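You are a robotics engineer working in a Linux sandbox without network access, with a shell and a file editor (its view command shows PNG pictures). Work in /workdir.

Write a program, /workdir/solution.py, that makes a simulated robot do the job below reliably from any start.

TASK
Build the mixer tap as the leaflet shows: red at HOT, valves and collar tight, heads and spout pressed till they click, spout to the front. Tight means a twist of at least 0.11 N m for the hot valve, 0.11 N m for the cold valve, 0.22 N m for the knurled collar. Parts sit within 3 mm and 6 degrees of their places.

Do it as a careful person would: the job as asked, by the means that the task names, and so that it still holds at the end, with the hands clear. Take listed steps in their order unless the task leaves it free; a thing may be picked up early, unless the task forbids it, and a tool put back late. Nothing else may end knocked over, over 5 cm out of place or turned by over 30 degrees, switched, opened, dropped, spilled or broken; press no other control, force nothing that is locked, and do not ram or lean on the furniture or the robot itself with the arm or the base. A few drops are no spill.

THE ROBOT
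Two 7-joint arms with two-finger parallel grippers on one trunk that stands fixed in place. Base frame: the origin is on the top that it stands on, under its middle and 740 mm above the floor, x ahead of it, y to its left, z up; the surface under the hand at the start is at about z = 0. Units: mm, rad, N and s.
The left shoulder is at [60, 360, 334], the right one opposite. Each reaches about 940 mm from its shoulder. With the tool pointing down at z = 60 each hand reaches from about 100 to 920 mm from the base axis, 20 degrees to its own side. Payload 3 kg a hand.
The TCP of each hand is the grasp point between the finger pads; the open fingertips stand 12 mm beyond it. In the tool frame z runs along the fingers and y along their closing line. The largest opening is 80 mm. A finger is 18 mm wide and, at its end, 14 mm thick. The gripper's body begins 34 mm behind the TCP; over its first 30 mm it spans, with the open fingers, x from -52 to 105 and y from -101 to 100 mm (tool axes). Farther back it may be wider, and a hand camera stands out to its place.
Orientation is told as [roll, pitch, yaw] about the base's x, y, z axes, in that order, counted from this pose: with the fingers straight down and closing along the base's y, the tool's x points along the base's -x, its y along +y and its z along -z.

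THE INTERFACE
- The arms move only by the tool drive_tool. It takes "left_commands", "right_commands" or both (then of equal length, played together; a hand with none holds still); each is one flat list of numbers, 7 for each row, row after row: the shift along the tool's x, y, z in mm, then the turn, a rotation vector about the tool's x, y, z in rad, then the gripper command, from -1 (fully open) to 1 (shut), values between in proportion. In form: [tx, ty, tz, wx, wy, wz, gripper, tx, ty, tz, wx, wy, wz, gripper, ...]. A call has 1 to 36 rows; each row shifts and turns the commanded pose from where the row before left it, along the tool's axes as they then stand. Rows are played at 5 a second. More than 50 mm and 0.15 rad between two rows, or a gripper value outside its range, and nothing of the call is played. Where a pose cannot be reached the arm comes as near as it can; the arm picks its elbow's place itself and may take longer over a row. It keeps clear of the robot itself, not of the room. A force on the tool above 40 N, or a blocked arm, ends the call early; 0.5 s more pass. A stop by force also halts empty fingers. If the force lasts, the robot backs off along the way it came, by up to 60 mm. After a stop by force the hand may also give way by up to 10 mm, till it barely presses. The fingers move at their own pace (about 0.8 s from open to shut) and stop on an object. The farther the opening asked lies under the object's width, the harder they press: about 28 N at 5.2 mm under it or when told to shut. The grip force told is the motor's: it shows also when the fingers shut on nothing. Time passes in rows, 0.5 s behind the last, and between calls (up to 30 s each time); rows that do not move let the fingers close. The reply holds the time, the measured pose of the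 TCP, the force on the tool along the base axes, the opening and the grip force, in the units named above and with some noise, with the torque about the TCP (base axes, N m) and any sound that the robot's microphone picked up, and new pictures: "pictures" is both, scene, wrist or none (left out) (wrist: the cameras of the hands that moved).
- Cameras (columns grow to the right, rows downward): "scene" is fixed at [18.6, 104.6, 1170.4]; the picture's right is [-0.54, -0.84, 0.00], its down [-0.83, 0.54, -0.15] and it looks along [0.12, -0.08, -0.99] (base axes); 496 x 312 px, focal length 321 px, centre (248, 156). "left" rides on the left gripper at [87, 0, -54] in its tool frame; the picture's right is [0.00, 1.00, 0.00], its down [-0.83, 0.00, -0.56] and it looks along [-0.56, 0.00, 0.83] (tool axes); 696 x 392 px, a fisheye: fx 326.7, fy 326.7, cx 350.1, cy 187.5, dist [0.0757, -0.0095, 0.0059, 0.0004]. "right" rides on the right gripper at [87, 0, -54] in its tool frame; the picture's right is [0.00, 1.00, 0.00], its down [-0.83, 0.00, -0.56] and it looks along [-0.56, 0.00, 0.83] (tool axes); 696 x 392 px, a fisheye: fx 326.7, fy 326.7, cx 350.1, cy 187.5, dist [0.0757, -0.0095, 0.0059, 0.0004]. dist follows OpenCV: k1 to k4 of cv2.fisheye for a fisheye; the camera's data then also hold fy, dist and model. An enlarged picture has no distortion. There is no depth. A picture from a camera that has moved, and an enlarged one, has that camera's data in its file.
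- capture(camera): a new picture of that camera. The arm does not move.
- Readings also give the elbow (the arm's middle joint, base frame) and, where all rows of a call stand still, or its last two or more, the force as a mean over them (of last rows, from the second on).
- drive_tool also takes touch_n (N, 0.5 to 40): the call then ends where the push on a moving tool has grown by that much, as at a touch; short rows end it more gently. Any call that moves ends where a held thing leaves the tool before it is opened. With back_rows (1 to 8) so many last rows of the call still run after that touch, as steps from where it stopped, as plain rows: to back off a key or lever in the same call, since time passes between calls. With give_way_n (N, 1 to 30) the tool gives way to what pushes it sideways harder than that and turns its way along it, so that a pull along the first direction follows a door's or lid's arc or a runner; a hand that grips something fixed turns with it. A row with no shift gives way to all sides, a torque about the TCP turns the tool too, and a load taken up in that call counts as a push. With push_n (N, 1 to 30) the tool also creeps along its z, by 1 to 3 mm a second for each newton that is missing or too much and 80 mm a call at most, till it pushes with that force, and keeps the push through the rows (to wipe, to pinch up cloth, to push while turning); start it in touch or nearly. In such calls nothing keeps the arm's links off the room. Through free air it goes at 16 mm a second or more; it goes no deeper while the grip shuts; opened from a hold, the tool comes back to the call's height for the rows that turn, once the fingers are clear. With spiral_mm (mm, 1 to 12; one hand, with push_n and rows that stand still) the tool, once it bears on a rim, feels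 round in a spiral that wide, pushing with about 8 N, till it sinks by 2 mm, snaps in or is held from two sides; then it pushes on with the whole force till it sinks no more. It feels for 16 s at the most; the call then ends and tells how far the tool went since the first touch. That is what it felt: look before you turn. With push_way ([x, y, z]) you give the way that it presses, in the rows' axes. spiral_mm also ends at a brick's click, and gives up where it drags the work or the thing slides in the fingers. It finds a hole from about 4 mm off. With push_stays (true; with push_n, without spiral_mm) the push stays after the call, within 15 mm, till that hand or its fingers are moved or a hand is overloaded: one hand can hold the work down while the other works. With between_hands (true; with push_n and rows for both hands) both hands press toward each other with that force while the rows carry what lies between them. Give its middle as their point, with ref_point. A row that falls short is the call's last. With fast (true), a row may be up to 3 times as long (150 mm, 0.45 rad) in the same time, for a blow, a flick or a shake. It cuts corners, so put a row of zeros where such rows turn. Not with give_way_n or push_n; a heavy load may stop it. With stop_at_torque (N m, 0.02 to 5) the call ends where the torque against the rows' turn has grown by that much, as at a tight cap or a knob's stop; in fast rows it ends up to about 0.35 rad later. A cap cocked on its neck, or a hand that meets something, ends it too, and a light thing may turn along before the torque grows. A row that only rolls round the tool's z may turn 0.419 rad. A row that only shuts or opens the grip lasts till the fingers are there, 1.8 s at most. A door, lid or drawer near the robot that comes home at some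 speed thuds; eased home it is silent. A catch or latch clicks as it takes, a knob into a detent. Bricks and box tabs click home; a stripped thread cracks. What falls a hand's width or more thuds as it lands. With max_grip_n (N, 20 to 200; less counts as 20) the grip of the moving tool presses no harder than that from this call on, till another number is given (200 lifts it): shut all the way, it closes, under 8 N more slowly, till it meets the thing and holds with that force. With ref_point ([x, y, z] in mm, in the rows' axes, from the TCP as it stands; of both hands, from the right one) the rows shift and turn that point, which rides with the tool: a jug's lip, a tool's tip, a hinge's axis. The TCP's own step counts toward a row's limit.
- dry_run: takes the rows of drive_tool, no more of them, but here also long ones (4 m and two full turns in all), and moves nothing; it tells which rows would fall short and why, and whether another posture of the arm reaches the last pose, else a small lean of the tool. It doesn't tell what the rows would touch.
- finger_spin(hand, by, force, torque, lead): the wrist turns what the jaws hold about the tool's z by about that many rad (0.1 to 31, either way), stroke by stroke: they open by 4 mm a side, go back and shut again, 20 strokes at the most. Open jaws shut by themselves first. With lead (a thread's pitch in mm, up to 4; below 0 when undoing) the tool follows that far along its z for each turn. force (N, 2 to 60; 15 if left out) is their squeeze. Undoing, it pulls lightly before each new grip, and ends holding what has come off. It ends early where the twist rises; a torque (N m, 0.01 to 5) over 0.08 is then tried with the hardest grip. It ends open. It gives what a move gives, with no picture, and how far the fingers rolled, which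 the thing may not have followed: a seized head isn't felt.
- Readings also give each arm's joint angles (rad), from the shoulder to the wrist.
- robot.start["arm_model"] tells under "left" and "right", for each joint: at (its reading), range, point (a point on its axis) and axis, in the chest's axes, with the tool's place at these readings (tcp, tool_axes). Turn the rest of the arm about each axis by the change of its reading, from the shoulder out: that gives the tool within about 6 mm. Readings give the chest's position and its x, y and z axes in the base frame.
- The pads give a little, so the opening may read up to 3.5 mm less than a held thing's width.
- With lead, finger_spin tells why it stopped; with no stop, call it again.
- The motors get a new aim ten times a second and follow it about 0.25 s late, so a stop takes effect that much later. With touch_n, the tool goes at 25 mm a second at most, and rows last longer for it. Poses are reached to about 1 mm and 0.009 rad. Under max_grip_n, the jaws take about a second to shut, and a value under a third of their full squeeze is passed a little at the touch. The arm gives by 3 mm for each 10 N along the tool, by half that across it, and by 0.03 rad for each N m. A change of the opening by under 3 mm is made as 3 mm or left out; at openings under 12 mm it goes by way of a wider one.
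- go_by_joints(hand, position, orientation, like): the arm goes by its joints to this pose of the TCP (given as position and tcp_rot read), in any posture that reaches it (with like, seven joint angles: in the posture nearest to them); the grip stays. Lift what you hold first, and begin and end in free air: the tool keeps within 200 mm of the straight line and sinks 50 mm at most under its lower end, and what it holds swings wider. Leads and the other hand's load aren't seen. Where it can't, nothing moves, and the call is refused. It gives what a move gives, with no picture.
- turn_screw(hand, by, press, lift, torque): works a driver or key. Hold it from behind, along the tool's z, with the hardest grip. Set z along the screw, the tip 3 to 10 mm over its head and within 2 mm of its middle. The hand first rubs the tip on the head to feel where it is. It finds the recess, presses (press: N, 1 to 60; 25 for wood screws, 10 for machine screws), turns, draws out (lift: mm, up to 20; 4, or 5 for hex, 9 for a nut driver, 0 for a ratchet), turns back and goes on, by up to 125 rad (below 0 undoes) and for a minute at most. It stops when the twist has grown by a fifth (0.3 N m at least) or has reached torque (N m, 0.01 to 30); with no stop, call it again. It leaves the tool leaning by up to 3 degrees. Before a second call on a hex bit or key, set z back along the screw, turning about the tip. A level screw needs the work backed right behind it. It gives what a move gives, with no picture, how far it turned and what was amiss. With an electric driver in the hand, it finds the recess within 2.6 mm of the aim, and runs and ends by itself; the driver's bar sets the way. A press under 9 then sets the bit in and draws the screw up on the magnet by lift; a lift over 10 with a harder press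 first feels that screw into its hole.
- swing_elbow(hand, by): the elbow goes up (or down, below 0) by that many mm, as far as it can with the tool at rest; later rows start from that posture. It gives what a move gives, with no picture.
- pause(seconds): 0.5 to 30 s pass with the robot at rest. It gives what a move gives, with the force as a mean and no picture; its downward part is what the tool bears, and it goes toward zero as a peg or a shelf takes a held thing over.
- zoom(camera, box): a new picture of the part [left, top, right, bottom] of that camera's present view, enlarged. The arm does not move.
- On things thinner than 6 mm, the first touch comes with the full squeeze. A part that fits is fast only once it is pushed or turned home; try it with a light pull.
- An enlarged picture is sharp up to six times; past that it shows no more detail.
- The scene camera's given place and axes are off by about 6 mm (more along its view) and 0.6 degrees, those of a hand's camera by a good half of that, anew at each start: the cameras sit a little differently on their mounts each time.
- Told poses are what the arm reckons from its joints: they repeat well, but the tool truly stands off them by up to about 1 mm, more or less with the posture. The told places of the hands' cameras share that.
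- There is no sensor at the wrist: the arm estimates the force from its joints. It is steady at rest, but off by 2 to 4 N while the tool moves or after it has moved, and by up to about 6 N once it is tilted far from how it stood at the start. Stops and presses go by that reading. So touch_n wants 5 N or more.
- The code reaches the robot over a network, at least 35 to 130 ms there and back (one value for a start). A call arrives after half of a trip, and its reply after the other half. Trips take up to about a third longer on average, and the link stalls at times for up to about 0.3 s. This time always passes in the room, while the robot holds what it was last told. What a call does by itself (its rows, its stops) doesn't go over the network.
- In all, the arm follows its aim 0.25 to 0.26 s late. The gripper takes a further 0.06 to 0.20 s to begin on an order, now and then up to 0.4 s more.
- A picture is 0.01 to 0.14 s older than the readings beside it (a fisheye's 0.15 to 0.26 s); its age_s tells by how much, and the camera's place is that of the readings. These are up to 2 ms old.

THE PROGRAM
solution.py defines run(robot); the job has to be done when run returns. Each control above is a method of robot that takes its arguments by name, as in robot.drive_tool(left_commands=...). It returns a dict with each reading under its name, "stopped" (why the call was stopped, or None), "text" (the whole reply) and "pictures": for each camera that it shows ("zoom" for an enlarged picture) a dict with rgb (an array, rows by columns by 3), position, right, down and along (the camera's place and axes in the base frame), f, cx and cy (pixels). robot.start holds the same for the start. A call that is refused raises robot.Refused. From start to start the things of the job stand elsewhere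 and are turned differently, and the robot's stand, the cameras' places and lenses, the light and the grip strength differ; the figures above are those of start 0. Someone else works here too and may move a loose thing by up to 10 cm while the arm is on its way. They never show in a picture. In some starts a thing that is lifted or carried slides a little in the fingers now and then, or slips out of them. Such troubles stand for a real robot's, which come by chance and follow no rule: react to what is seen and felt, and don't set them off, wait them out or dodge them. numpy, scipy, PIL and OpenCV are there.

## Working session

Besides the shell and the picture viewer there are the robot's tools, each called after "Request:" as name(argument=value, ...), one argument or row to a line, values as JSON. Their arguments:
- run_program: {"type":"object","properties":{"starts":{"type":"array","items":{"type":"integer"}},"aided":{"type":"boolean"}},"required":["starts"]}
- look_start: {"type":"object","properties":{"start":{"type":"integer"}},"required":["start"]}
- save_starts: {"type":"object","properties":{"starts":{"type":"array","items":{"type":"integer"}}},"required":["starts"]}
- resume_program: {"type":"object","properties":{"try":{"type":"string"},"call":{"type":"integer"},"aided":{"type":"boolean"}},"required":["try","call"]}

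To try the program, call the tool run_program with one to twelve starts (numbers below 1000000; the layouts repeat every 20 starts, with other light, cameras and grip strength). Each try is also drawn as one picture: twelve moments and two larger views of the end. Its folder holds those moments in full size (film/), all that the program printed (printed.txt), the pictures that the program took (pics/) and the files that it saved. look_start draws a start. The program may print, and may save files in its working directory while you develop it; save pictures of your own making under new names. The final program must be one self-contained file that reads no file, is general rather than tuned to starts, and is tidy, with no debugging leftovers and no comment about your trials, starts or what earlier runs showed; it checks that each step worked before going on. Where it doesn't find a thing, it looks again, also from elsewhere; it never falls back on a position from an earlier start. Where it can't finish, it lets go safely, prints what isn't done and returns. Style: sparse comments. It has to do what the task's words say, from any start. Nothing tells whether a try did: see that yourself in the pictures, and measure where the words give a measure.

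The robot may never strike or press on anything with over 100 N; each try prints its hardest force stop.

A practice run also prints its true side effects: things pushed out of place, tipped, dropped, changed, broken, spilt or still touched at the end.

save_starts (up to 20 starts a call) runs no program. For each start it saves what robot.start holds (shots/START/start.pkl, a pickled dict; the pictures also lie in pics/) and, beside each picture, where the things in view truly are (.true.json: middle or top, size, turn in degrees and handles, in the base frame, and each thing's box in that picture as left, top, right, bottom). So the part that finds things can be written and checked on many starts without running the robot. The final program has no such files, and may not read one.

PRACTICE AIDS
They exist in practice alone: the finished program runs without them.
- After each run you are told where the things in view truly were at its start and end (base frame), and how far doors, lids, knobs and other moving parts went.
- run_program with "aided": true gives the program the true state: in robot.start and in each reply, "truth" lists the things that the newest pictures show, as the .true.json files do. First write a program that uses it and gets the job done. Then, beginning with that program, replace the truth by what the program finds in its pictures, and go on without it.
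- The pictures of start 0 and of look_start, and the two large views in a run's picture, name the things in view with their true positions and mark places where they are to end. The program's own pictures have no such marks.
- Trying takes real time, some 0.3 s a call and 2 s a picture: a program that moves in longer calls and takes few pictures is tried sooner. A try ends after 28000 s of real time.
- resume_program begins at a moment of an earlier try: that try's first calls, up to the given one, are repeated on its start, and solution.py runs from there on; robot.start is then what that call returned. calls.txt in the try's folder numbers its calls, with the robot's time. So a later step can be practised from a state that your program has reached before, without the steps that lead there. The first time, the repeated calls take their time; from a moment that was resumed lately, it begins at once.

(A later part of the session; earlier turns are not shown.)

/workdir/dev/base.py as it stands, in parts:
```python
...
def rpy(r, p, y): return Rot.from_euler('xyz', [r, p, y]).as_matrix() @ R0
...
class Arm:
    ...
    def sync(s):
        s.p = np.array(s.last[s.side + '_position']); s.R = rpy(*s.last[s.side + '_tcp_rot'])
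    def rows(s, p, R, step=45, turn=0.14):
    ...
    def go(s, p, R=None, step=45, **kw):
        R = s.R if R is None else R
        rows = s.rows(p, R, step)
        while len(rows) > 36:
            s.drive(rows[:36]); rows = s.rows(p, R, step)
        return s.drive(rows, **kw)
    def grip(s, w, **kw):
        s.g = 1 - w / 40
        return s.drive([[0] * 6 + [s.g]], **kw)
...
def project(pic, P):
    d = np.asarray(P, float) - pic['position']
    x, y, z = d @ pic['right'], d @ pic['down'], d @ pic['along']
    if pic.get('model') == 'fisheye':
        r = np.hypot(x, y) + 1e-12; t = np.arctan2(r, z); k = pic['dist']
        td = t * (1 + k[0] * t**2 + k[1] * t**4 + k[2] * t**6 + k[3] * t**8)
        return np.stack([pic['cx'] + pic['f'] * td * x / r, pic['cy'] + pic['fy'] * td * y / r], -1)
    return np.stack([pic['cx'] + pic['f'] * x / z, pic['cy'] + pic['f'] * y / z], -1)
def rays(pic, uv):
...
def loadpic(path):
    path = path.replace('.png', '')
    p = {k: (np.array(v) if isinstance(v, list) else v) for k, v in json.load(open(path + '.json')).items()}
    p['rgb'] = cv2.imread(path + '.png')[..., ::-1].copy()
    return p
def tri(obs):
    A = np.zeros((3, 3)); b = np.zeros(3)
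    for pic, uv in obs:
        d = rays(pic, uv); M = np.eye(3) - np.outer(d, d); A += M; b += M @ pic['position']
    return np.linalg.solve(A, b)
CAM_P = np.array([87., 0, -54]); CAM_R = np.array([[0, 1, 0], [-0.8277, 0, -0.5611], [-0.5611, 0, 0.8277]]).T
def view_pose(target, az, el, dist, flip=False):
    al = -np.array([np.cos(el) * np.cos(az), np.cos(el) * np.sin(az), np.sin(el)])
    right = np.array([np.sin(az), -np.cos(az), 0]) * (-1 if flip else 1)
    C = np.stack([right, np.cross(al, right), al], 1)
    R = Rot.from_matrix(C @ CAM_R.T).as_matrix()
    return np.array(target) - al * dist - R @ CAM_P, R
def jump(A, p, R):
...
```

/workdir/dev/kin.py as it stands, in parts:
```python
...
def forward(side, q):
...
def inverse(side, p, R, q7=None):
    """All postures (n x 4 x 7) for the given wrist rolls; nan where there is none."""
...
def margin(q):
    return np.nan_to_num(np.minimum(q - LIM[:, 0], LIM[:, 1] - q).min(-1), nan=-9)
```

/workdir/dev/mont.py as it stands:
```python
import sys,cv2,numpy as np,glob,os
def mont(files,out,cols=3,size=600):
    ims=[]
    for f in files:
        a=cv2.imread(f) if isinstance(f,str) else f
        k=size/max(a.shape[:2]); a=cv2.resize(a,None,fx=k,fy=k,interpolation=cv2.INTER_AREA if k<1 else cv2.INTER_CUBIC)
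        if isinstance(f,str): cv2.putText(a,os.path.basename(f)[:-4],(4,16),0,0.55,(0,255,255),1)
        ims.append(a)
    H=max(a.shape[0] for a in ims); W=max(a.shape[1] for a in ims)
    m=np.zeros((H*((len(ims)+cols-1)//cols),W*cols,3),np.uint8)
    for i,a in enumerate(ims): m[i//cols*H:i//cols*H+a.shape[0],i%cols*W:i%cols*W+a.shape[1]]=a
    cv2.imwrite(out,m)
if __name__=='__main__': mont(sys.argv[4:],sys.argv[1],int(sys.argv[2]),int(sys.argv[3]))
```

View /workdir/tmp/a.png

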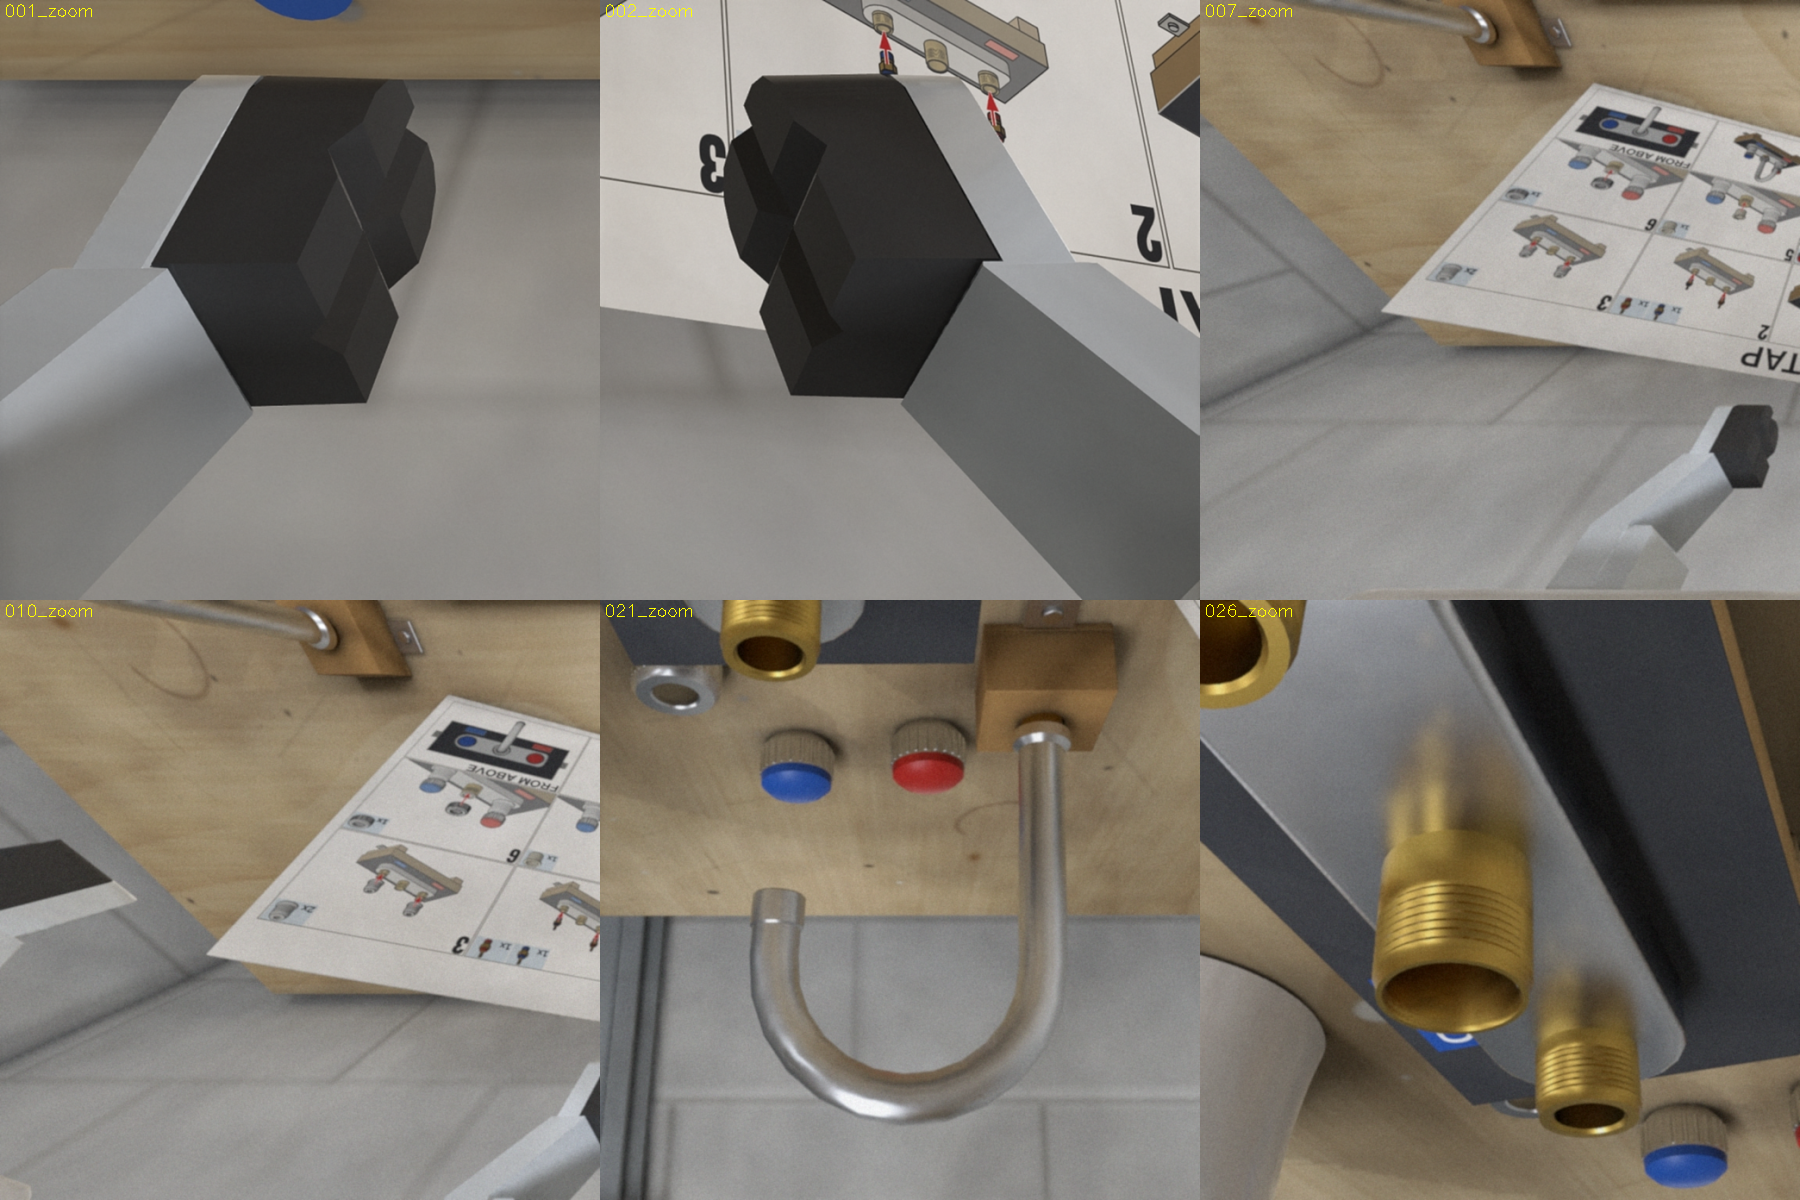

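View /workdir/tmp/b.png

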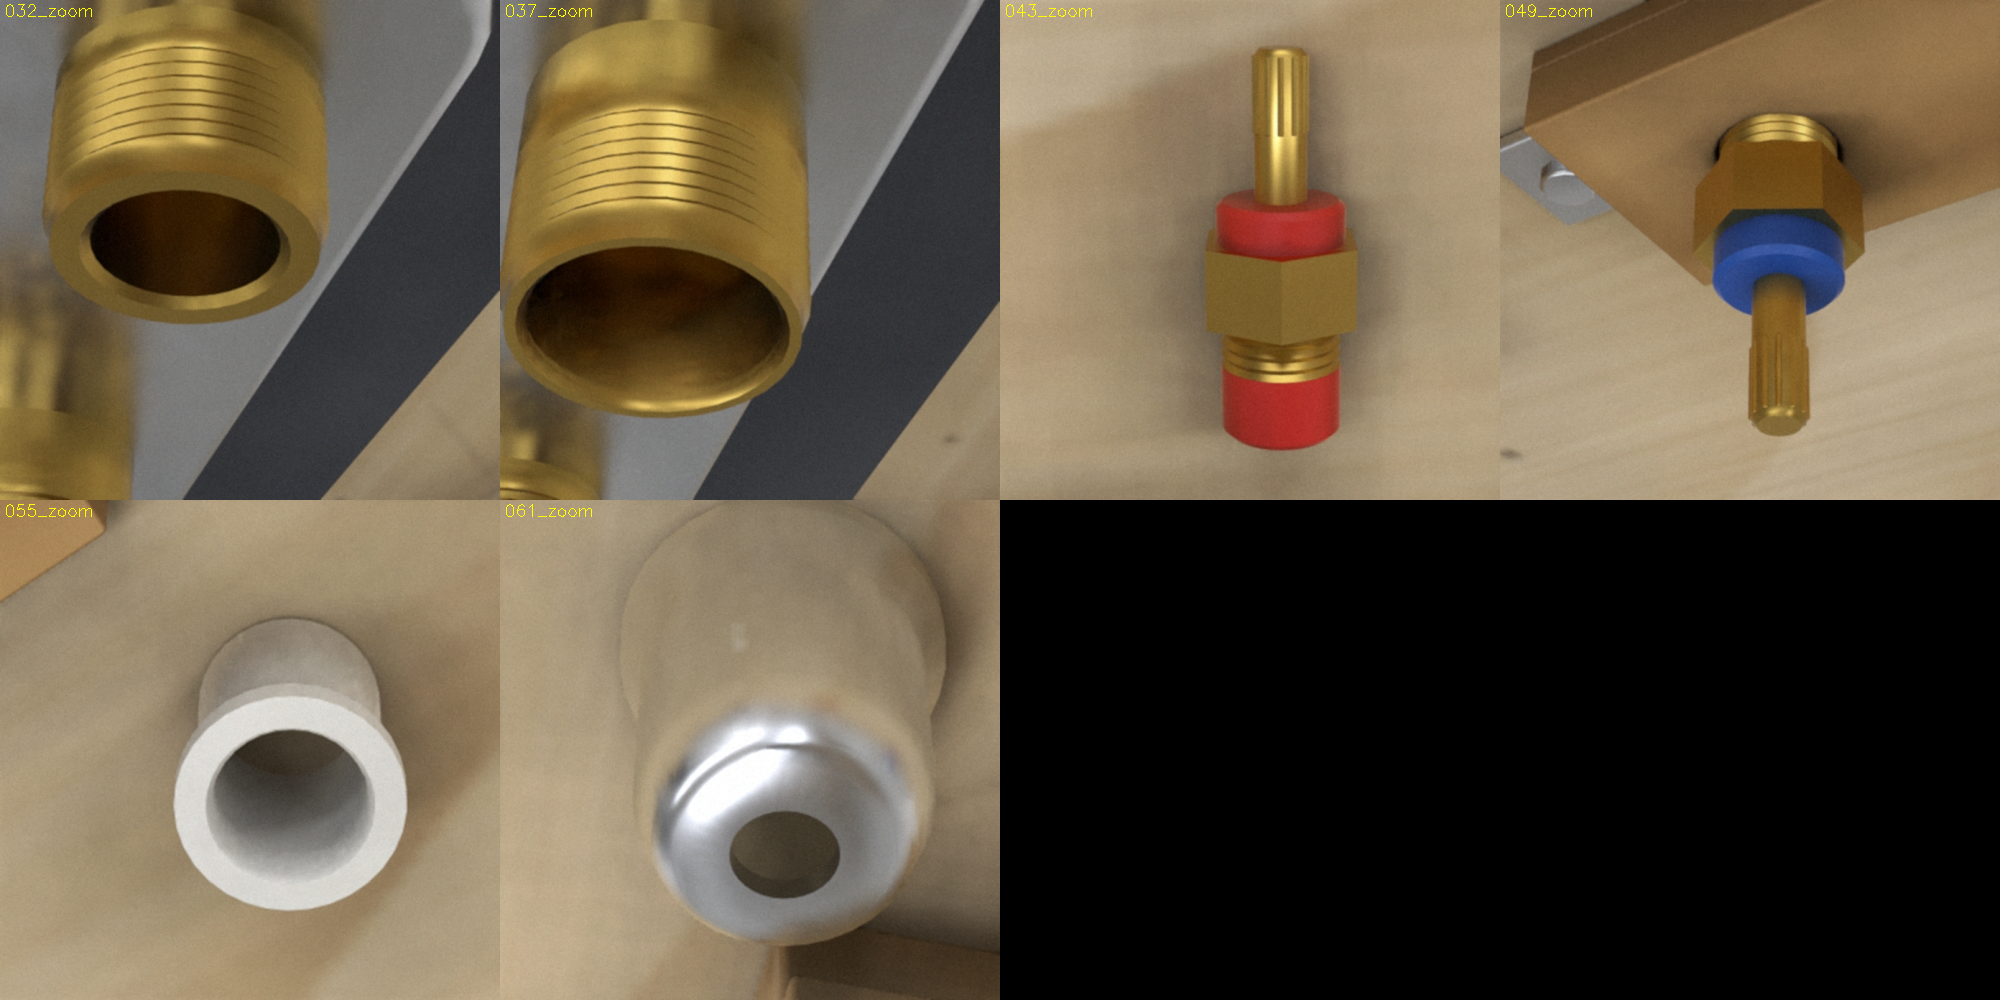

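```bash
cd /workdir/dev; cat > meas.py <<'EOF'
from base import *
from mont import mont
np.set_printoptions(precision=2,suppress=True,linewidth=150)
def hit(pic,uv,P0,n):
    d=rays(pic,uv); n=np.array(n,float); return pic['position']+d*(((np.array(P0)-pic['position'])@n)/(d@n))[...,None]
def ortho(pic,P0,ex,ey,hx,hy,res,grid=5):
    xs=np.arange(-hx,hx,res); ys=np.arange(hy,-hy,-res)
    P=np.array(P0)+xs[None,:,None]*np.array(ex)+ys[:,None,None]*np.array(ey)
    uv=project(pic,P).astype(np.float32)-0.5
    im=cv2.remap(pic['rgb'],uv[...,0],uv[...,1],cv2.INTER_LINEAR)[...,::-1].copy()
    if grid:
        o=im.copy()
        for g in range(-int(hx//grid)*grid,int(hx),grid):
            u=int((g+hx)/res); cv2.line(o,(u,0),(u,im.shape[0]),(255,255,0),1); cv2.putText(im,str(g),(u+2,12),0,0.35,(0,255,255),1)
        for g in range(-int(hy//grid)*grid,int(hy),grid):
            v=int((hy-g)/res); cv2.line(o,(0,v),(im.shape[1],v),(255,255,0),1); cv2.putText(im,str(g),(2,v-2),0,0.35,(0,255,255),1)
        im=cv2.addWeighted(im,0.75,o,0.25,0)
    return im
EOF
python3 - <<'EOF'
from meas import *
d='../runs/003_start18/pics/'
L=lambda n: loadpic(d+f'{n:03d}_zoom')
k=696/500
v=L(43); ax=np.array([np.cos(np.radians(-5)),np.sin(np.radians(-5)),0]); sd=np.cross([0,0,1],ax)
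for name,uv in dict(stem_tipL=(253,55),stem_tipR=(308,55),spl_end=(254,137),stemL=(256,170),stemR=(306,170),ringtopL=(217,206),ringtopR=(344,206),hextopL=(206,250),hextopR=(357,250),hexbotL=(207,329),thrL=(224,368),thrR=(339,368),botL=(224,423),botR=(339,423)).items():
    P=hit(v,np.array(uv)*k,[0,0,11 if 'hex' not in name else 16],[0,0,1])-[232,161,11]; print(name,round(P@ax,1),round(P@sd,1))
def circ(pic,pts,z):
    P=hit(pic,np.array(pts,float)*k,[0,0,z],[0,0,1]); A=np.c_[2*P[:,:2],np.ones(len(P))]; s=np.linalg.lstsq(A,(P[:,:2]**2).sum(1),rcond=None)[0]; return s[:2],round(np.sqrt(s[2]+s[:2]@s[:2]),2)
print('seat hole',circ(L(32),[(90,240),(281,243),(186,190),(186,296)],94),'outer',circ(L(32),[(50,245),(321,248),(186,170),(186,323)],95))
print('mid hole',circ(L(37),[(16,322),(291,328),(155,246),(155,405)],104),'outer',circ(L(37),[(4,325),(303,330),(155,237),(155,417)],104))
print('bush in',circ(L(55),[(206,305),(375,303),(291,229),(291,382)],25),'out',circ(L(55),[(174,303),(407,300),(291,196),(291,410)],25),'foot',circ(L(55),[(199,200),(380,195),(290,118)],0))
print('shroud hole',circ(L(61),[(229,355),(340,355),(285,311),(285,398)],43),'foot',circ(L(61),[(121,150),(446,150),(170,40),(400,40)],0))
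a=ortho(L(21),[317,-450,115],[1,0,0],[0,0,1],100,130,0.3,10)
cv2.imwrite('../tmp/a.png',a)
EOF
```

```text
stem_tipL -28.7 0.5
stem_tipR -28.6 8.3
spl_end -17.0 0.5
stemL -12.1 0.8
stemR -12.1 8.0
ringtopL -6.8 -5.0
ringtopR -6.6 13.6
hextopL -1.5 -6.5
hextopR -1.3 15.2
hexbotL 10.5 -6.6
thrL 18.5 -4.4
thrR 18.6 13.1
botL 27.5 -4.5
botR 27.6 13.2
seat hole (array([ 281.2 , -115.64]), np.float64(10.21)) outer (array([ 281.19, -115.42]), np.float64(14.55))
mid hole (array([ 280.81, -205.79]), np.float64(14.89)) outer (array([ 280.98, -206.35]), np.float64(16.56))
bush in (array([379.96, 155.62]), np.float64(11.24)) out (array([379.99, 155.6 ]), np.float64(15.6)) foot (array([380.6 , 155.43]), np.float64(12.87))
shroud hole (array([203.08,   2.19]), np.float64(6.94)) foot (array([203.58,   1.43]), np.float64(22.68))
```

View /workdir/tmp/a.png

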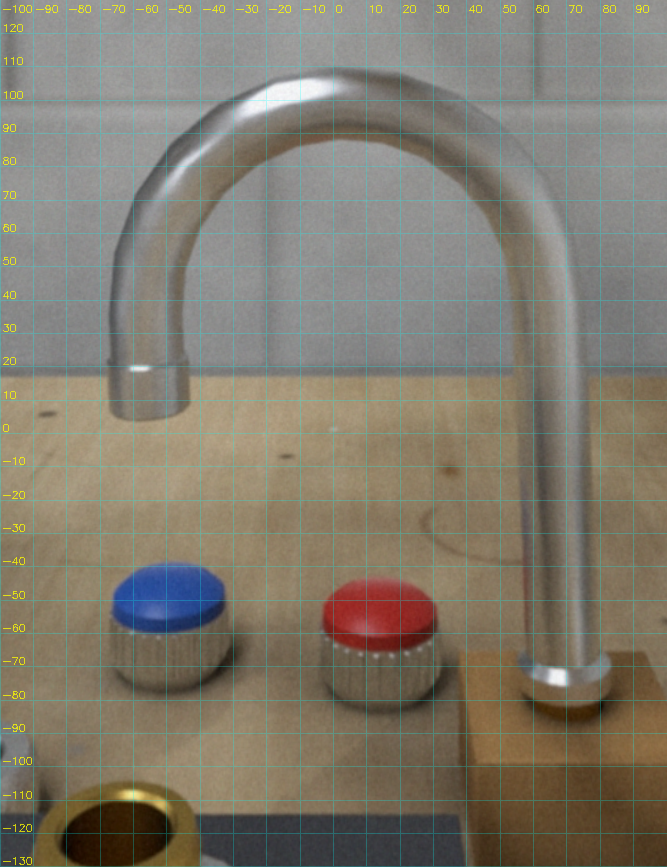

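```bash
cd /workdir; cat dev/base.py dev/kin.py | sed "s/A.sync(); print('jump'.*/A.sync()/" > solution.py; cat >> solution.py <<'EOF'
def run(robot):
    T = {t['name']: t for t in robot.start['truth']} if isinstance(robot.start['truth'], list) else {t['name']: t for t in robot.start['truth']['things']}
    c = np.array(T['swan neck spout']['centre']) + [-40, 248, -55]
    side = 'left' if c[1] < 0 else 'right'
    A = Arm(robot, side); B = Arm(robot, 'left' if side == 'right' else 'right')
    sg = 1 if side == 'left' else -1
    B.go([330, -sg * 680, 420], rpy(0, 0, -sg * 0.8))
    data = {'fing': [], 'ba': [], 'side': side}
    for X in (B, A):
        for w in (80, 50, 20):
            if w != 80: X.grip(w)
            r = robot.pause(seconds=0.5)
            pic = dict(robot.start['pictures'][X.side], position=CAM_P, right=CAM_R[:, 0], down=CAM_R[:, 1], along=CAM_R[:, 2])
            for s in (-1, 1):
                u, v = project(pic, [5, s * (w / 2 + 10), -4])
                z = robot.zoom(camera=X.side, box=[int(u - 66), 260, int(u - 66) + 132, 392])['pictures']['zoom']
                data['fing'].append((X.side, w, s, r[X.side + '_grip_width'], r[X.side + '_position'], r[X.side + '_tcp_rot'], z))
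        X.grip(80)
    rng = np.random.default_rng(1)
    n = 0
    for az in np.linspace(-1.9, 1.9, 14) + np.pi - sg * 0.9:
        for k in range(30):
            p, R = view_pose(c + rng.normal(0, 15, 3), az, rng.uniform(0.75, 1.45), rng.uniform(280, 420))
            R = Rot.from_rotvec(R[:, 0] * rng.uniform(-0.25, 0.25)).as_matrix() @ R
            if p[2] > 270 and margin(inverse(side, p, R)).max() > 0.3: break
        else: continue
        if jump(A, p, R):
            r = robot.pause(seconds=0.6)
            z = robot.zoom(camera=side, box=[200, 0, 500, 300])['pictures']['zoom']
            data['ba'].append((r[side + '_position'], r[side + '_tcp_rot'], r[side + '_joint angles'], z))
    print(len(data['ba']))
    pickle.dump(data, open('cal.pkl', 'wb'))
EOF
```

```text
(no output)
```

Request:
run_program(
  starts=[18,1,8,9],
  aided=true,
)

```text
start 18: the program ran to its end; ended at 49 s after 59 calls; force stops 0; side effects: none; picture: runs/004_start18/film.png
truly, at the start (base frame, mm): valve shroud middle [200.0, -1.0, 22.0], turned -100.0 degrees; valve shroud middle [69.0, 141.0, 22.0], turned -74.0 degrees; spout bush middle [378.0, 151.0, 13.0], turned 1.0 degrees; hot valve middle [232.0, 161.0, 11.0], turned -95.0 degrees; hot tap head middle [326.0, -527.0, 16.0], turned -71.0 degrees; cold valve middle [315.0, 63.0, 33.0], turned -90.0 degrees; cold tap head middle [249.0, -539.0, 16.0], turned -105.0 degrees; knurled collar middle [200.0, -450.0, 10.0], turned -61.0 degrees; swan neck spout middle [317.0, -450.0, 115.0], turned -90.0 degrees; leaflet middle [570.0, -207.0, 133.0], turned -104.0 degrees
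truly, at the end (base frame, mm): valve shroud middle [200.0, -1.0, 22.0], turned -100.0 degrees; valve shroud middle [69.0, 141.0, 22.0], turned -74.0 degrees; spout bush middle [378.0, 151.0, 13.0], turned 1.0 degrees; hot valve middle [232.0, 161.0, 11.0], turned -95.0 degrees; hot tap head middle [326.0, -527.0, 16.0], turned -71.0 degrees; cold valve middle [315.0, 63.0, 33.0], turned -90.0 degrees; cold tap head middle [249.0, -539.0, 16.0], turned -105.0 degrees; knurled collar middle [200.0, -450.0, 10.0], turned -61.0 degrees; swan neck spout middle [317.0, -450.0, 115.0], turned -90.0 degrees; leaflet middle [570.0, -207.0, 133.0], turned -104.0 degrees
refused it found no way there; nothing moved
refused it found no way there; nothing moved
refused it found no way there; nothing moved
refused it found no way there; nothing moved
10

start 1: the program ran to its end; ended at 50 s after 61 calls; force stops 0; side effects: none; picture: runs/004_start1/film.png
truly, at the start (base frame, mm): valve shroud middle [223.0, 540.0, 22.0], turned -171.0 degrees; valve shroud middle [175.0, 674.0, 22.0], turned 5.0 degrees; spout bush middle [394.0, 243.0, 13.0], turned -30.0 degrees; hot valve middle [299.0, 621.0, 11.0], turned 109.0 degrees; hot tap head middle [369.0, -164.0, 16.0], turned -91.0 degrees; cold valve middle [315.0, 463.0, 33.0], turned -90.0 degrees; knurled collar middle [95.0, 51.0, 10.0], turned -73.0 degrees; swan neck spout middle [317.0, -50.0, 115.0], turned -90.0 degrees; leaflet middle [588.0, 275.0, 133.0], turned -93.0 degrees
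truly, at the end (base frame, mm): valve shroud middle [223.0, 540.0, 22.0], turned -171.0 degrees; valve shroud middle [175.0, 674.0, 22.0], turned 5.0 degrees; spout bush middle [394.0, 243.0, 13.0], turned -30.0 degrees; hot valve middle [299.0, 621.0, 11.0], turned 109.0 degrees; hot tap head middle [369.0, -164.0, 16.0], turned -91.0 degrees; cold valve middle [315.0, 463.0, 33.0], turned -90.0 degrees; cold tap head middle [143.0, -167.0, 16.0], turned 18.0 degrees; knurled collar middle [95.0, 51.0, 10.0], turned -73.0 degrees; swan neck spout middle [317.0, -50.0, 115.0], turned -90.0 degrees; leaflet middle [588.0, 275.0, 133.0], turned -93.0 degrees
refused it found no way there; nothing moved
refused it found no way there; nothing moved
refused it found no way there; nothing moved
11

start 8: the program ran to its end; ended at 41 s after 57 calls; force stops 0; side effects: none; picture: runs/004_start8/film.png
truly, at the start (base frame, mm): valve shroud middle [206.0, 161.0, 22.0], turned 167.0 degrees; valve shroud middle [60.0, -102.0, 22.0], turned 144.0 degrees; spout bush middle [415.0, -68.0, 13.0], turned -124.0 degrees; hot valve middle [315.0, 118.0, 33.0], turned -90.0 degrees; hot tap head middle [358.0, -571.0, 16.0], turned -51.0 degrees; cold valve middle [306.0, -29.0, 11.0], turned 95.0 degrees; cold tap head middle [267.0, -551.0, 16.0], turned -105.0 degrees; knurled collar middle [185.0, -334.0, 10.0], turned -56.0 degrees; swan neck spout middle [317.0, -450.0, 115.0], turned -90.0 degrees; leaflet middle [609.0, -101.0, 133.0], turned -78.0 degrees
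truly, at the end (base frame, mm): valve shroud middle [206.0, 161.0, 22.0], turned 167.0 degrees; valve shroud middle [60.0, -102.0, 22.0], turned 144.0 degrees; spout bush middle [415.0, -68.0, 13.0], turned -124.0 degrees; hot valve middle [315.0, 118.0, 33.0], turned -90.0 degrees; hot tap head middle [358.0, -571.0, 16.0], turned -51.0 degrees; cold valve middle [306.0, -29.0, 11.0], turned 95.0 degrees; cold tap head middle [267.0, -551.0, 16.0], turned -105.0 degrees; knurled collar middle [185.0, -334.0, 10.0], turned -56.0 degrees; swan neck spout middle [317.0, -450.0, 115.0], turned -90.0 degrees; leaflet middle [609.0, -101.0, 133.0], turned -78.0 degrees
refused it found no way there; nothing moved
refused it found no way there; nothing moved
refused it found no way there; nothing moved
refused it found no way there; nothing moved
refused it found no way there; nothing moved
9

start 9: the program ran to its end; ended at 49 s after 61 calls; force stops 0; side effects: none; picture: runs/004_start9/film.png
truly, at the start (base frame, mm): valve shroud middle [420.0, 509.0, 22.0], turned 150.0 degrees; valve shroud middle [188.0, 248.0, 22.0], turned 68.0 degrees; spout bush middle [230.0, 472.0, 13.0], turned -71.0 degrees; hot valve middle [432.0, 603.0, 11.0], turned 81.0 degrees; hot tap head middle [454.0, -111.0, 16.0], turned 149.0 degrees; cold valve middle [315.0, 463.0, 33.0], turned -90.0 degrees; cold tap head middle [182.0, -153.0, 16.0], turned -88.0 degrees; knurled collar middle [114.0, 73.0, 10.0], turned -117.0 degrees; swan neck spout middle [317.0, -50.0, 115.0], turned -90.0 degrees; leaflet middle [559.0, 233.0, 133.0], turned -91.0 degrees
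truly, at the end (base frame, mm): valve shroud middle [420.0, 509.0, 22.0], turned 150.0 degrees; valve shroud middle [188.0, 248.0, 22.0], turned 68.0 degrees; spout bush middle [230.0, 472.0, 13.0], turned -71.0 degrees; hot valve middle [432.0, 603.0, 11.0], turned 81.0 degrees; hot tap head middle [454.0, -111.0, 16.0], turned 149.0 degrees; cold valve middle [315.0, 463.0, 33.0], turned -90.0 degrees; cold tap head middle [182.0, -153.0, 16.0], turned -88.0 degrees; knurled collar middle [114.0, 73.0, 10.0], turned -117.0 degrees; swan neck spout middle [317.0, -50.0, 115.0], turned -90.0 degrees; leaflet middle [559.0, 233.0, 133.0], turned -91.0 degrees
refused it found no way there; nothing moved
refused it found no way there; nothing moved
refused it found no way there; nothing moved
11
```

```bash
cd /workdir/dev; cat > ba.py <<'EOF'
from meas import *
from scipy.optimize import least_squares
import itertools
out={}
for st in (18,1,8,9):
    D=pickle.load(open(f'../runs/004_start{st}/cal.pkl','rb'))
    sift=cv2.SIFT_create(3000,contrastThreshold=0.015); V=[]
    for p,rot,q,z in D['ba']:
        R=rpy(*rot); p=np.array(p)
        m=np.full((696,696),255,np.uint8); m[630:]=0
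        k,d=sift.detectAndCompute(cv2.cvtColor(z['rgb'],cv2.COLOR_RGB2GRAY),m)
        uv=np.array([a.pt for a in k])+0.25
        C=np.stack([z['right'],z['down'],z['along']],1)
        V.append(dict(p=p,R=R,d=d,ray=rays(z,uv)@C,cp=z['position'],C=C))
    print(st,D['side'],'nominal',np.mean([v['R'].T@(v['cp']-v['p']) for v in V],0),np.std([v['R'].T@(v['cp']-v['p']) for v in V],0),(np.mean([v['R'].T@v['C'] for v in V],0)*100).ravel())
    M=[]
    for i,j in itertools.combinations(range(len(V)),2):
        ms=[a for a,b in cv2.BFMatcher().knnMatch(V[i]['d'],V[j]['d'],k=2) if a.distance<0.7*b.distance]
        if len(ms)>5: M.append((i,j,V[i]['ray'][[m.queryIdx for m in ms]][:150],V[j]['ray'][[m.trainIdx for m in ms]][:150]))
    n=len(V)
    def res(x,keep=None):
        e=x[6:].reshape(n,6)
        P=[v['cp']+v['R']@x[:3]+e[i,:3] for i,v in enumerate(V)]
        C=[Rot.from_rotvec(v['R']@x[3:6]*1e-3+e[i,3:]*1e-3).as_matrix()@v['C'] for i,v in enumerate(V)]
        r=[]
        for i,j,a,b in M:
            a=a@C[i].T;b=b@C[j].T;t=P[j]-P[i];t/=np.linalg.norm(t)
            na=np.cross(t,a);nb=np.cross(t,b)
            r.append((na*b).sum(1)/np.sqrt((na**2).sum(1)+(nb**2).sum(1))*700/0.5)
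        r=np.concatenate(r)
        if keep is None: return r
        return np.r_[r[keep],(e/[.4,.4,.4,.7,.7,.7]).ravel()]
    x=np.zeros(6+6*n)
    for th in (40,12,4,3):
        keep=abs(res(x))<th
        s=least_squares(res,x,args=(keep,),loss='soft_l1',f_scale=2); x=s.x
    cov=np.linalg.inv(s.jac.T@s.jac)
    print(keep.sum(),len(keep),res(x)[keep].std(),x[:6],np.sqrt(np.diag(cov))[:6],x[6:].reshape(n,6).std(0))
    out[st,D['side']]=x[:6]
pickle.dump(out,open('ba.pkl','wb'))
D=pickle.load(open(f'../runs/004_start18/cal.pkl','rb'))
f=[a for a in D['fing'] if a[0]=='left']; print([a[1:4] for a in f])
g=lambda z:(255*(z['rgb'][...,::-1]/255)**0.6).astype(np.uint8)
mont([g(f[0][6]),g(f[4][6])],'../tmp/a.png',2,696)
EOF
python3 ba.py
```

```text
18 left nominal [ 86.9    0.48 -53.13] [0.71 0.54 0.35] [ -0.06 -82.67 -56.27 100.    -0.08   0.02  -0.06 -56.27  82.67]
1564 2443 0.7929961177963358 [-2.57 -1.55  0.29  7.36  3.83  4.02] [0.71 0.34 1.13 0.63 0.64 2.13] [0.11 0.14 0.21 0.19 0.29 0.31]
1 right nominal [ 86.83  -0.19 -53.43] [0.34 0.38 0.12] [ -0.1  -82.7  -56.21 100.    -0.15   0.05  -0.12 -56.21  82.71]
1285 2000 0.6872929806054839 [-0.84 -4.3  -5.08 -3.34 -1.53  7.02] [0.7  0.28 1.09 0.55 0.73 1.63] [0.13 0.13 0.17 0.22 0.26 0.22]
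8 left nominal [ 85.84  -0.23 -53.32] [0.33 0.76 0.24] [  0.15 -82.65 -56.29 100.     0.11   0.1   -0.02 -56.29  82.65]
1008 1452 0.723912615214239 [ 0.74  0.52 -1.15  2.9   0.45  0.07] [0.76 0.46 1.19 0.8  0.91 2.5 ] [0.12 0.13 0.15 0.18 0.18 0.23]
9 right nominal [ 86.5   -0.19 -53.48] [0.37 0.39 0.16] [  0.01 -82.72 -56.19 100.    -0.     0.02  -0.02 -56.19  82.72]
1287 2243 0.7781749917495774 [-1.05  2.09  0.35 -6.89  3.1  -1.57] [0.69 0.27 1.06 0.48 0.65 1.46] [0.08 0.15 0.14 0.23 0.4  0.39]
[(80, -1, 80.1), (80, 1, 80.1), (50, -1, 50.0), (50, 1, 50.0), (20, -1, 20.1), (20, 1, 20.1)]
```

View /workdir/tmp/a.png

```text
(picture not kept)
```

```bash
cd /workdir/dev; python3 - <<'EOF'
from meas import *
from kin import *
for st in (18,1,8,9):
    D=pickle.load(open(f'../runs/004_start{st}/cal.pkl','rb'))
    A=[];b=[];E=[];F=[]
    for p,rot,q,z in D['ba']:
        R=rpy(*rot); A.append(np.c_[R,np.eye(3)]); b.append(z['position']-p)
        C=np.stack([z['right'],z['down'],z['along']],1)
        E.append(Rot.from_matrix(R.T@C@CAM_R.T).as_rotvec()*1e3); F.append(forward(D['side'],q)['tcp']-p)
    A=np.vstack(A);b=np.concatenate(b);x=np.linalg.lstsq(A,b,rcond=None)[0]
    print(st,x,(A@x-b).std(),np.mean(E,0),np.std(E,0),np.mean(F,0),np.std(F,0))
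for i in range(6):
    d=pickle.load(open(f'../shots/{i}/start.pkl','rb'))
    for s in ('left','right'):
        R=rpy(*d[s+'_tcp_rot']);z=d['pictures'][s];C=np.stack([z['right'],z['down'],z['along']],1)
        print(i,s,R.T@(z['position']-d[s+'_position']),Rot.from_matrix(R.T@C@CAM_R.T).as_rotvec()*1e3,z['cx'],z['cy'],z['f'])
D=pickle.load(open(f'../runs/004_start18/cal.pkl','rb'))
for a in D['fing']: print(a[:6],a[6]['position'],a[6]['along']*1000)
EOF
```

```text
18 [ 86.62  -0.1  -53.35   0.91   0.64  -0.25] 0.16915883714238694 [-0.66 -1.92  0.58] [0.73 0.98 0.34] [-0.18 -0.1   0.06] [0.37 0.18 0.3 ]
1 [ 86.55  -0.04 -53.26   0.19  -0.51   0.21] 0.14951450860785664 [-1.25 -1.21  0.95] [0.82 1.46 0.7 ] [ 0.01 -0.02  0.01] [0.38 0.26 0.29]
8 [ 86.68   0.02 -53.35  -0.41  -1.09  -0.19] 0.18510749285545858 [-0.24 -2.13 -1.53] [0.91 1.05 0.58] [-0.21 -0.12  0.01] [0.41 0.34 0.39]
9 [ 86.64   0.1  -53.5    0.59   0.14  -0.11] 0.1172000791276124 [-0.19 -0.94 -0.13] [0.87 0.7  0.59] [ 0.04 -0.1  -0.27] [0.36 0.18 0.48]
0 left [ 87.7    0.46 -53.3 ] [ 3.58 -0.58  0.91] 350.1 187.5 326.7
0 right [ 87.2   -0.67 -53.3 ] [ 1.97  0.64 -0.59] 350.1 187.5 326.7
1 left [ 87.3  -0.9 -53.1] [0.29 1.14 0.73] 350.1 187.5 326.7
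1 right [ 86.3  -0.6 -53.2] [0.09 0.14 1.12] 350.1 187.5 326.7
2 left [ 87.11   1.01 -53.02] [ 1.91 -1.64 -0.08] 350.1 187.5 326.7
2 right [ 87.    0.2 -53.4] [ 0.82 -1.3  -0.89] 350.1 187.5 326.7
3 left [ 87.6   0.3 -53.1] [-0.3 -1.3 -0.8] 350.1 187.5 326.7
3 right [ 87.1   -0.13 -53.5 ] [-0.07 -0.58 -0.04] 350.1 187.5 326.7
4 left [ 85.49   0.5  -53.17] [ 0.29 -0.69 -0.03] 350.1 187.5 326.7
4 right [ 86.1    0.57 -53.4 ] [ 0.12 -1.66  1.28] 350.1 187.5 326.7
5 left [ 85.2   -0.33 -53.3 ] [ 1.43 -1.3   2.56] 350.1 187.5 326.7
5 right [ 86.     0.24 -53.2 ] [ 0.8  -1.3   2.01] 350.1 187.5 326.7
('right', 80, -1, 80.1, [329.8, -680.1, 419.8], [0.002, 0.004, -0.8]) [ 269.4 -617.8  473.4] [ 391.9 -400.8 -828.1]
('right', 80, 1, 80.1, [329.8, -680.1, 419.8], [0.002, 0.004, -0.8]) [ 269.4 -617.8  473.4] [ 391.9 -400.8 -828.1]
('right', 50, -1, 50.0, [329.8, -680.1, 419.8], [0.002, 0.004, -0.8]) [ 269.3 -617.8  473.3] [ 391.9 -400.9 -828.1]
('right', 50, 1, 50.0, [329.8, -680.1, 419.8], [0.002, 0.004, -0.8]) [ 269.4 -617.8  473.3] [ 391.9 -400.8 -828.1]
('right', 20, -1, 20.1, [329.8, -680.1, 419.7], [0.002, 0.004, -0.8]) [ 269.3 -617.8  473.3] [ 391.8 -400.8 -828.1]
('right', 20, 1, 20.1, [329.8, -680.1, 419.7], [0.002, 0.004, -0.8]) [ 269.3 -617.8  473.3] [ 391.8 -400.8 -828.1]
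('left', 80, -1, 80.1, [519.5, -32.4, 412.1], [0.0, 0.0, 0.002]) [434.2 -31.7 465.4] [ 562.8    0.1 -826.6]
('left', 80, 1, 80.1, [519.5, -32.4, 412.1], [0.0, 0.0, 0.002]) [434.2 -31.7 465.4] [ 562.7    0.1 -826.6]
('left', 50, -1, 50.0, [519.5, -32.4, 412.1], [0.0, 0.0, 0.002]) [434.2 -31.7 465.3] [ 562.8    0.1 -826.6]
('left', 50, 1, 50.0, [519.5, -32.4, 412.1], [0.0, 0.0, 0.002]) [434.2 -31.7 465.3] [ 562.8    0.1 -826.6]
('left', 20, -1, 20.1, [519.5, -32.4, 412.0], [0.0, 0.0, 0.002]) [434.2 -31.7 465.3] [ 562.8    0.1 -826.5]
('left', 20, 1, 20.1, [519.5, -32.4, 412.0], [0.0, 0.0, 0.002]) [434.2 -31.7 465.3] [ 562.8    0.1 -826.5]
```

```bash
cd /workdir/dev; cat > fing.py <<'EOF'
from meas import *
from scipy.optimize import least_squares
from scipy.ndimage import map_coordinates, gaussian_filter1d
MP=np.array([86.63,0,-53.35]); a=0.5972
MR=np.array([[0,1,0],[-np.cos(a),0,-np.sin(a)],[-np.sin(a),0,np.cos(a)]]).T
def cam(z,x):
    C=Rot.from_rotvec(x[3:]*1e-3).as_matrix()@MR
    return dict(z,position=MP+x[:3],right=C[:,0],down=C[:,1],along=C[:,2])
BA=pickle.load(open('ba.pkl','rb'))
S={}
for st in (18,1,8,9):
    for f in pickle.load(open(f'../runs/004_start{st}/cal.pkl','rb'))['fing']:
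        z=f[6]; z['g']=cv2.GaussianBlur(z['rgb'].astype(np.float32).mean(2),(0,0),1.2)
        S.setdefault((st,f[0]),[]).append((f[3],f[2],z))
f=S[18,'left']; c0,c1=cam(f[0][2],BA[18,'left']),cam(f[4][2],BA[18,'left'])
c0['position']=c0['position']+[0,40.05,0];c1['position']=c1['position']+[0,10.05,0]
T=lambda a,b: tri([(c0,a),(c1,b)])*[1,-1,1]
segs=[(T((492,91),(451,97)),T((409,248),(413,293))),(T((427,250),(434,295)),T((494,378),(464,451))),(T((491,374),(463,445)),T((595,371),(583,441))),
 (T((595,371),(583,441)),T((621,296),(591,352))),(T((638,246),(595,280)),T((651,190),(599,215))),(T((619,84),(586,93)),T((503,83),(455,92))),
 (T((324,252),(311,296)),T((0,493),(27,588))),(T((330,560),(318,670)),T((494,378),(464,451))),(T((209,503),(282,600)),T((275,580),(327,696))),(T((436,92),(380,100)),T((343,248),(334,293)))]
segs=np.array(segs); print(segs.reshape(-1,6))
t=np.linspace(0.1,0.9,10)
def pts(segs,w,s,c):
    P=(segs[:,None,0]+(segs[:,1]-segs[:,0])[:,None]*t[:,None]).reshape(-1,3); D=np.repeat(segs[:,1]-segs[:,0],len(t),0)
    uv=project(c,(P+[0,w/2,0])*[1,s,1]); d=project(c,(P+D*0.01+[0,w/2,0])*[1,s,1])-uv; d/=np.linalg.norm(d,axis=1)[:,None]
    return uv-0.5,np.c_[d[:,1],-d[:,0]]*s
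samp=lambda g,uv: map_coordinates(g,[uv[...,1],uv[...,0]],order=1,mode='nearest')
def snap(g,uv,n,reach):
    k=np.arange(-reach-2,reach+2.1,0.5); pr=samp(g,uv[:,None]+n[:,None]*k[:,None]); d=np.gradient(pr,axis=1)[:,4:-4]*2; k=k[4:-4]
    d[60:]=abs(d[60:]); i=d.argmax(1); ok=(d.max(1)>1.5)&(i>0)&(i<len(k)-1)&(uv>4).all(1)&(uv<691).all(1)
    return uv+n*k[i][:,None],ok
X={}
for key,f in S.items():
    tg=[]
    for w,s,z in f:
        uv,n=pts(segs,w,s,cam(z,np.zeros(6))); uv,n=uv[:60],n[:60]; g=cv2.GaussianBlur(np.log(z['g']+5),(0,0),4)
        sh=np.stack(np.meshgrid(*[np.arange(-140,141,4.)]*2),-1).reshape(-1,1,2)
        sc=np.minimum(samp(g,uv+sh+n*8)-samp(g,uv+sh-n*8),0.8).sum(1); tg.append(uv+sh[sc.argmax()])
    x=least_squares(lambda x:np.concatenate([(pts(segs,w,s,cam(z,np.r_[x,0,0,0]))[0][:60]-a).ravel() for (w,s,z),a in zip(f,tg)]),np.zeros(3)).x
    X[key]=np.r_[x,0,0,0]
keys=list(S); x=np.r_[np.concatenate([X[k] for k in keys]),segs.ravel()]; s0=segs.copy()
for reach in (20,14,8,5,4):
    sg=x[48:].reshape(-1,2,3); O=[]
    for i,k in enumerate(keys):
        for w,s,z in S[k]:
            uv,n=pts(sg,w,s,cam(z,x[6*i:6*i+6])); O.append((i,w,s,z,n,*snap(z['g'],uv,n,reach)))
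    def res(x,full=True):
        sg=x[48:].reshape(-1,2,3)
        r=np.array([((pts(sg,w,s,cam(z,x[6*i:6*i+6]))[0]-tg)*n).sum(1)*ok for i,w,s,z,n,tg,ok in O])
        if not full: return r
        pr=[(x[:48].reshape(-1,6)/[2,2,2.5,4,4,4]).ravel()]+[(x[6*i:6*i+6]-BA[k])/[.7,.3,1.1,.7,.7,2] for i,k in enumerate(keys) if k in BA]
        d=(sg-s0); d=d-d.mean((0,1))
        return np.r_[r.ravel(),np.concatenate(pr),d.ravel()/2]
    x=least_squares(res,x,loss='cauchy' if reach<14 else 'soft_l1',f_scale=1.5,max_nfev=25).x
r=res(x,False).reshape(len(O),-1,10); ok=np.array([o[-1] for o in O]).reshape(r.shape)
print('rms',np.sqrt((r**2).sum((0,2))/ok.sum((0,2))),ok.mean((0,2)))
for i,k in enumerate(keys): print(k,x[6*i:6*i+6],BA.get(k))
print(x[48:].reshape(-1,6)); np.save('segs.npy',x[48:].reshape(-1,2,3))
EOF
time python3 fing.py
```

```text
[[  8.79   8.97   8.66   8.7    9.03  -5.64]
 [  8.46   7.8   -5.63  -8.8    7.63  -6.02]
 [ -7.99   7.61  -6.08  -9.01  -0.28  -5.26]
 [ -9.01  -0.28  -5.26  -8.86  -0.39   0.97]
 [ -8.78  -0.33   6.06  -7.3   -0.39  10.64]
 [  5.85   0.04  11.67   7.64   9.05  10.25]
 [  8.6   15.14  -5.87  10.16  24.93 -22.43]
 [ -9.97  14.7  -18.39  -8.8    7.63  -6.02]
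 [  9.89  12.27 -22.78   1.38  11.15 -23.71]
 [  8.13  14.02   9.01   8.85  13.74  -5.76]]
rms [0.7  0.35 0.27 0.43 0.48 0.74 0.51 0.45 1.26 0.89] [1.   1.   1.   0.99 0.95 1.   0.92 0.89 0.94 0.99]
(18, 'right') [-4.32  0.38  1.74 -2.37  2.03 -0.71] None
(18, 'left') [-1.91 -1.89  0.11  6.34  3.35  4.44] [-2.57 -1.55  0.29  7.36  3.83  4.02]
(1, 'left') [-3.91 -1.09 -1.69 -1.67  0.39 -1.53] None
(1, 'right') [-0.55 -4.38 -4.82 -4.34 -1.24  6.84] [-0.84 -4.3  -5.08 -3.34 -1.53  7.02]
(8, 'right') [ 0.91  0.4  -5.14  4.3   0.78  0.53] None
(8, 'left') [ 0.34  0.47 -0.44  3.3   0.28 -1.82] [ 0.74  0.52 -1.15  2.9   0.45  0.07]
(9, 'left') [-1.23  2.14  0.71 -1.32  1.45  5.18] None
(9, 'right') [-0.77  2.45  0.25 -7.18  3.12 -0.35] [-1.05  2.09  0.35 -6.89  3.1  -1.57]
[[  9.06   9.45   7.5    9.27   9.39  -7.73]
 [  8.87   8.    -6.06  -8.49   7.98  -6.07]
 [ -8.03   7.97  -5.93  -7.89   0.09  -5.79]
 [ -8.43   0.01  -5.8   -8.32  -0.1    0.64]
 [ -8.89  -0.1    5.49  -7.19   0.01  11.01]
 [  7.96  -0.43  10.35   8.7    9.     9.96]
 [  9.37  15.63  -6.27  10.75  25.21 -22.74]
 [ -9.62  15.13 -18.56  -8.58   8.06  -6.28]
 [  8.99  12.27 -23.22   0.97  12.08 -23.34]
 [  9.29  14.13   8.97   9.21  14.29  -5.95]]
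real	0m43.247s
user	0m59.831s
sys	0m0.428s
```

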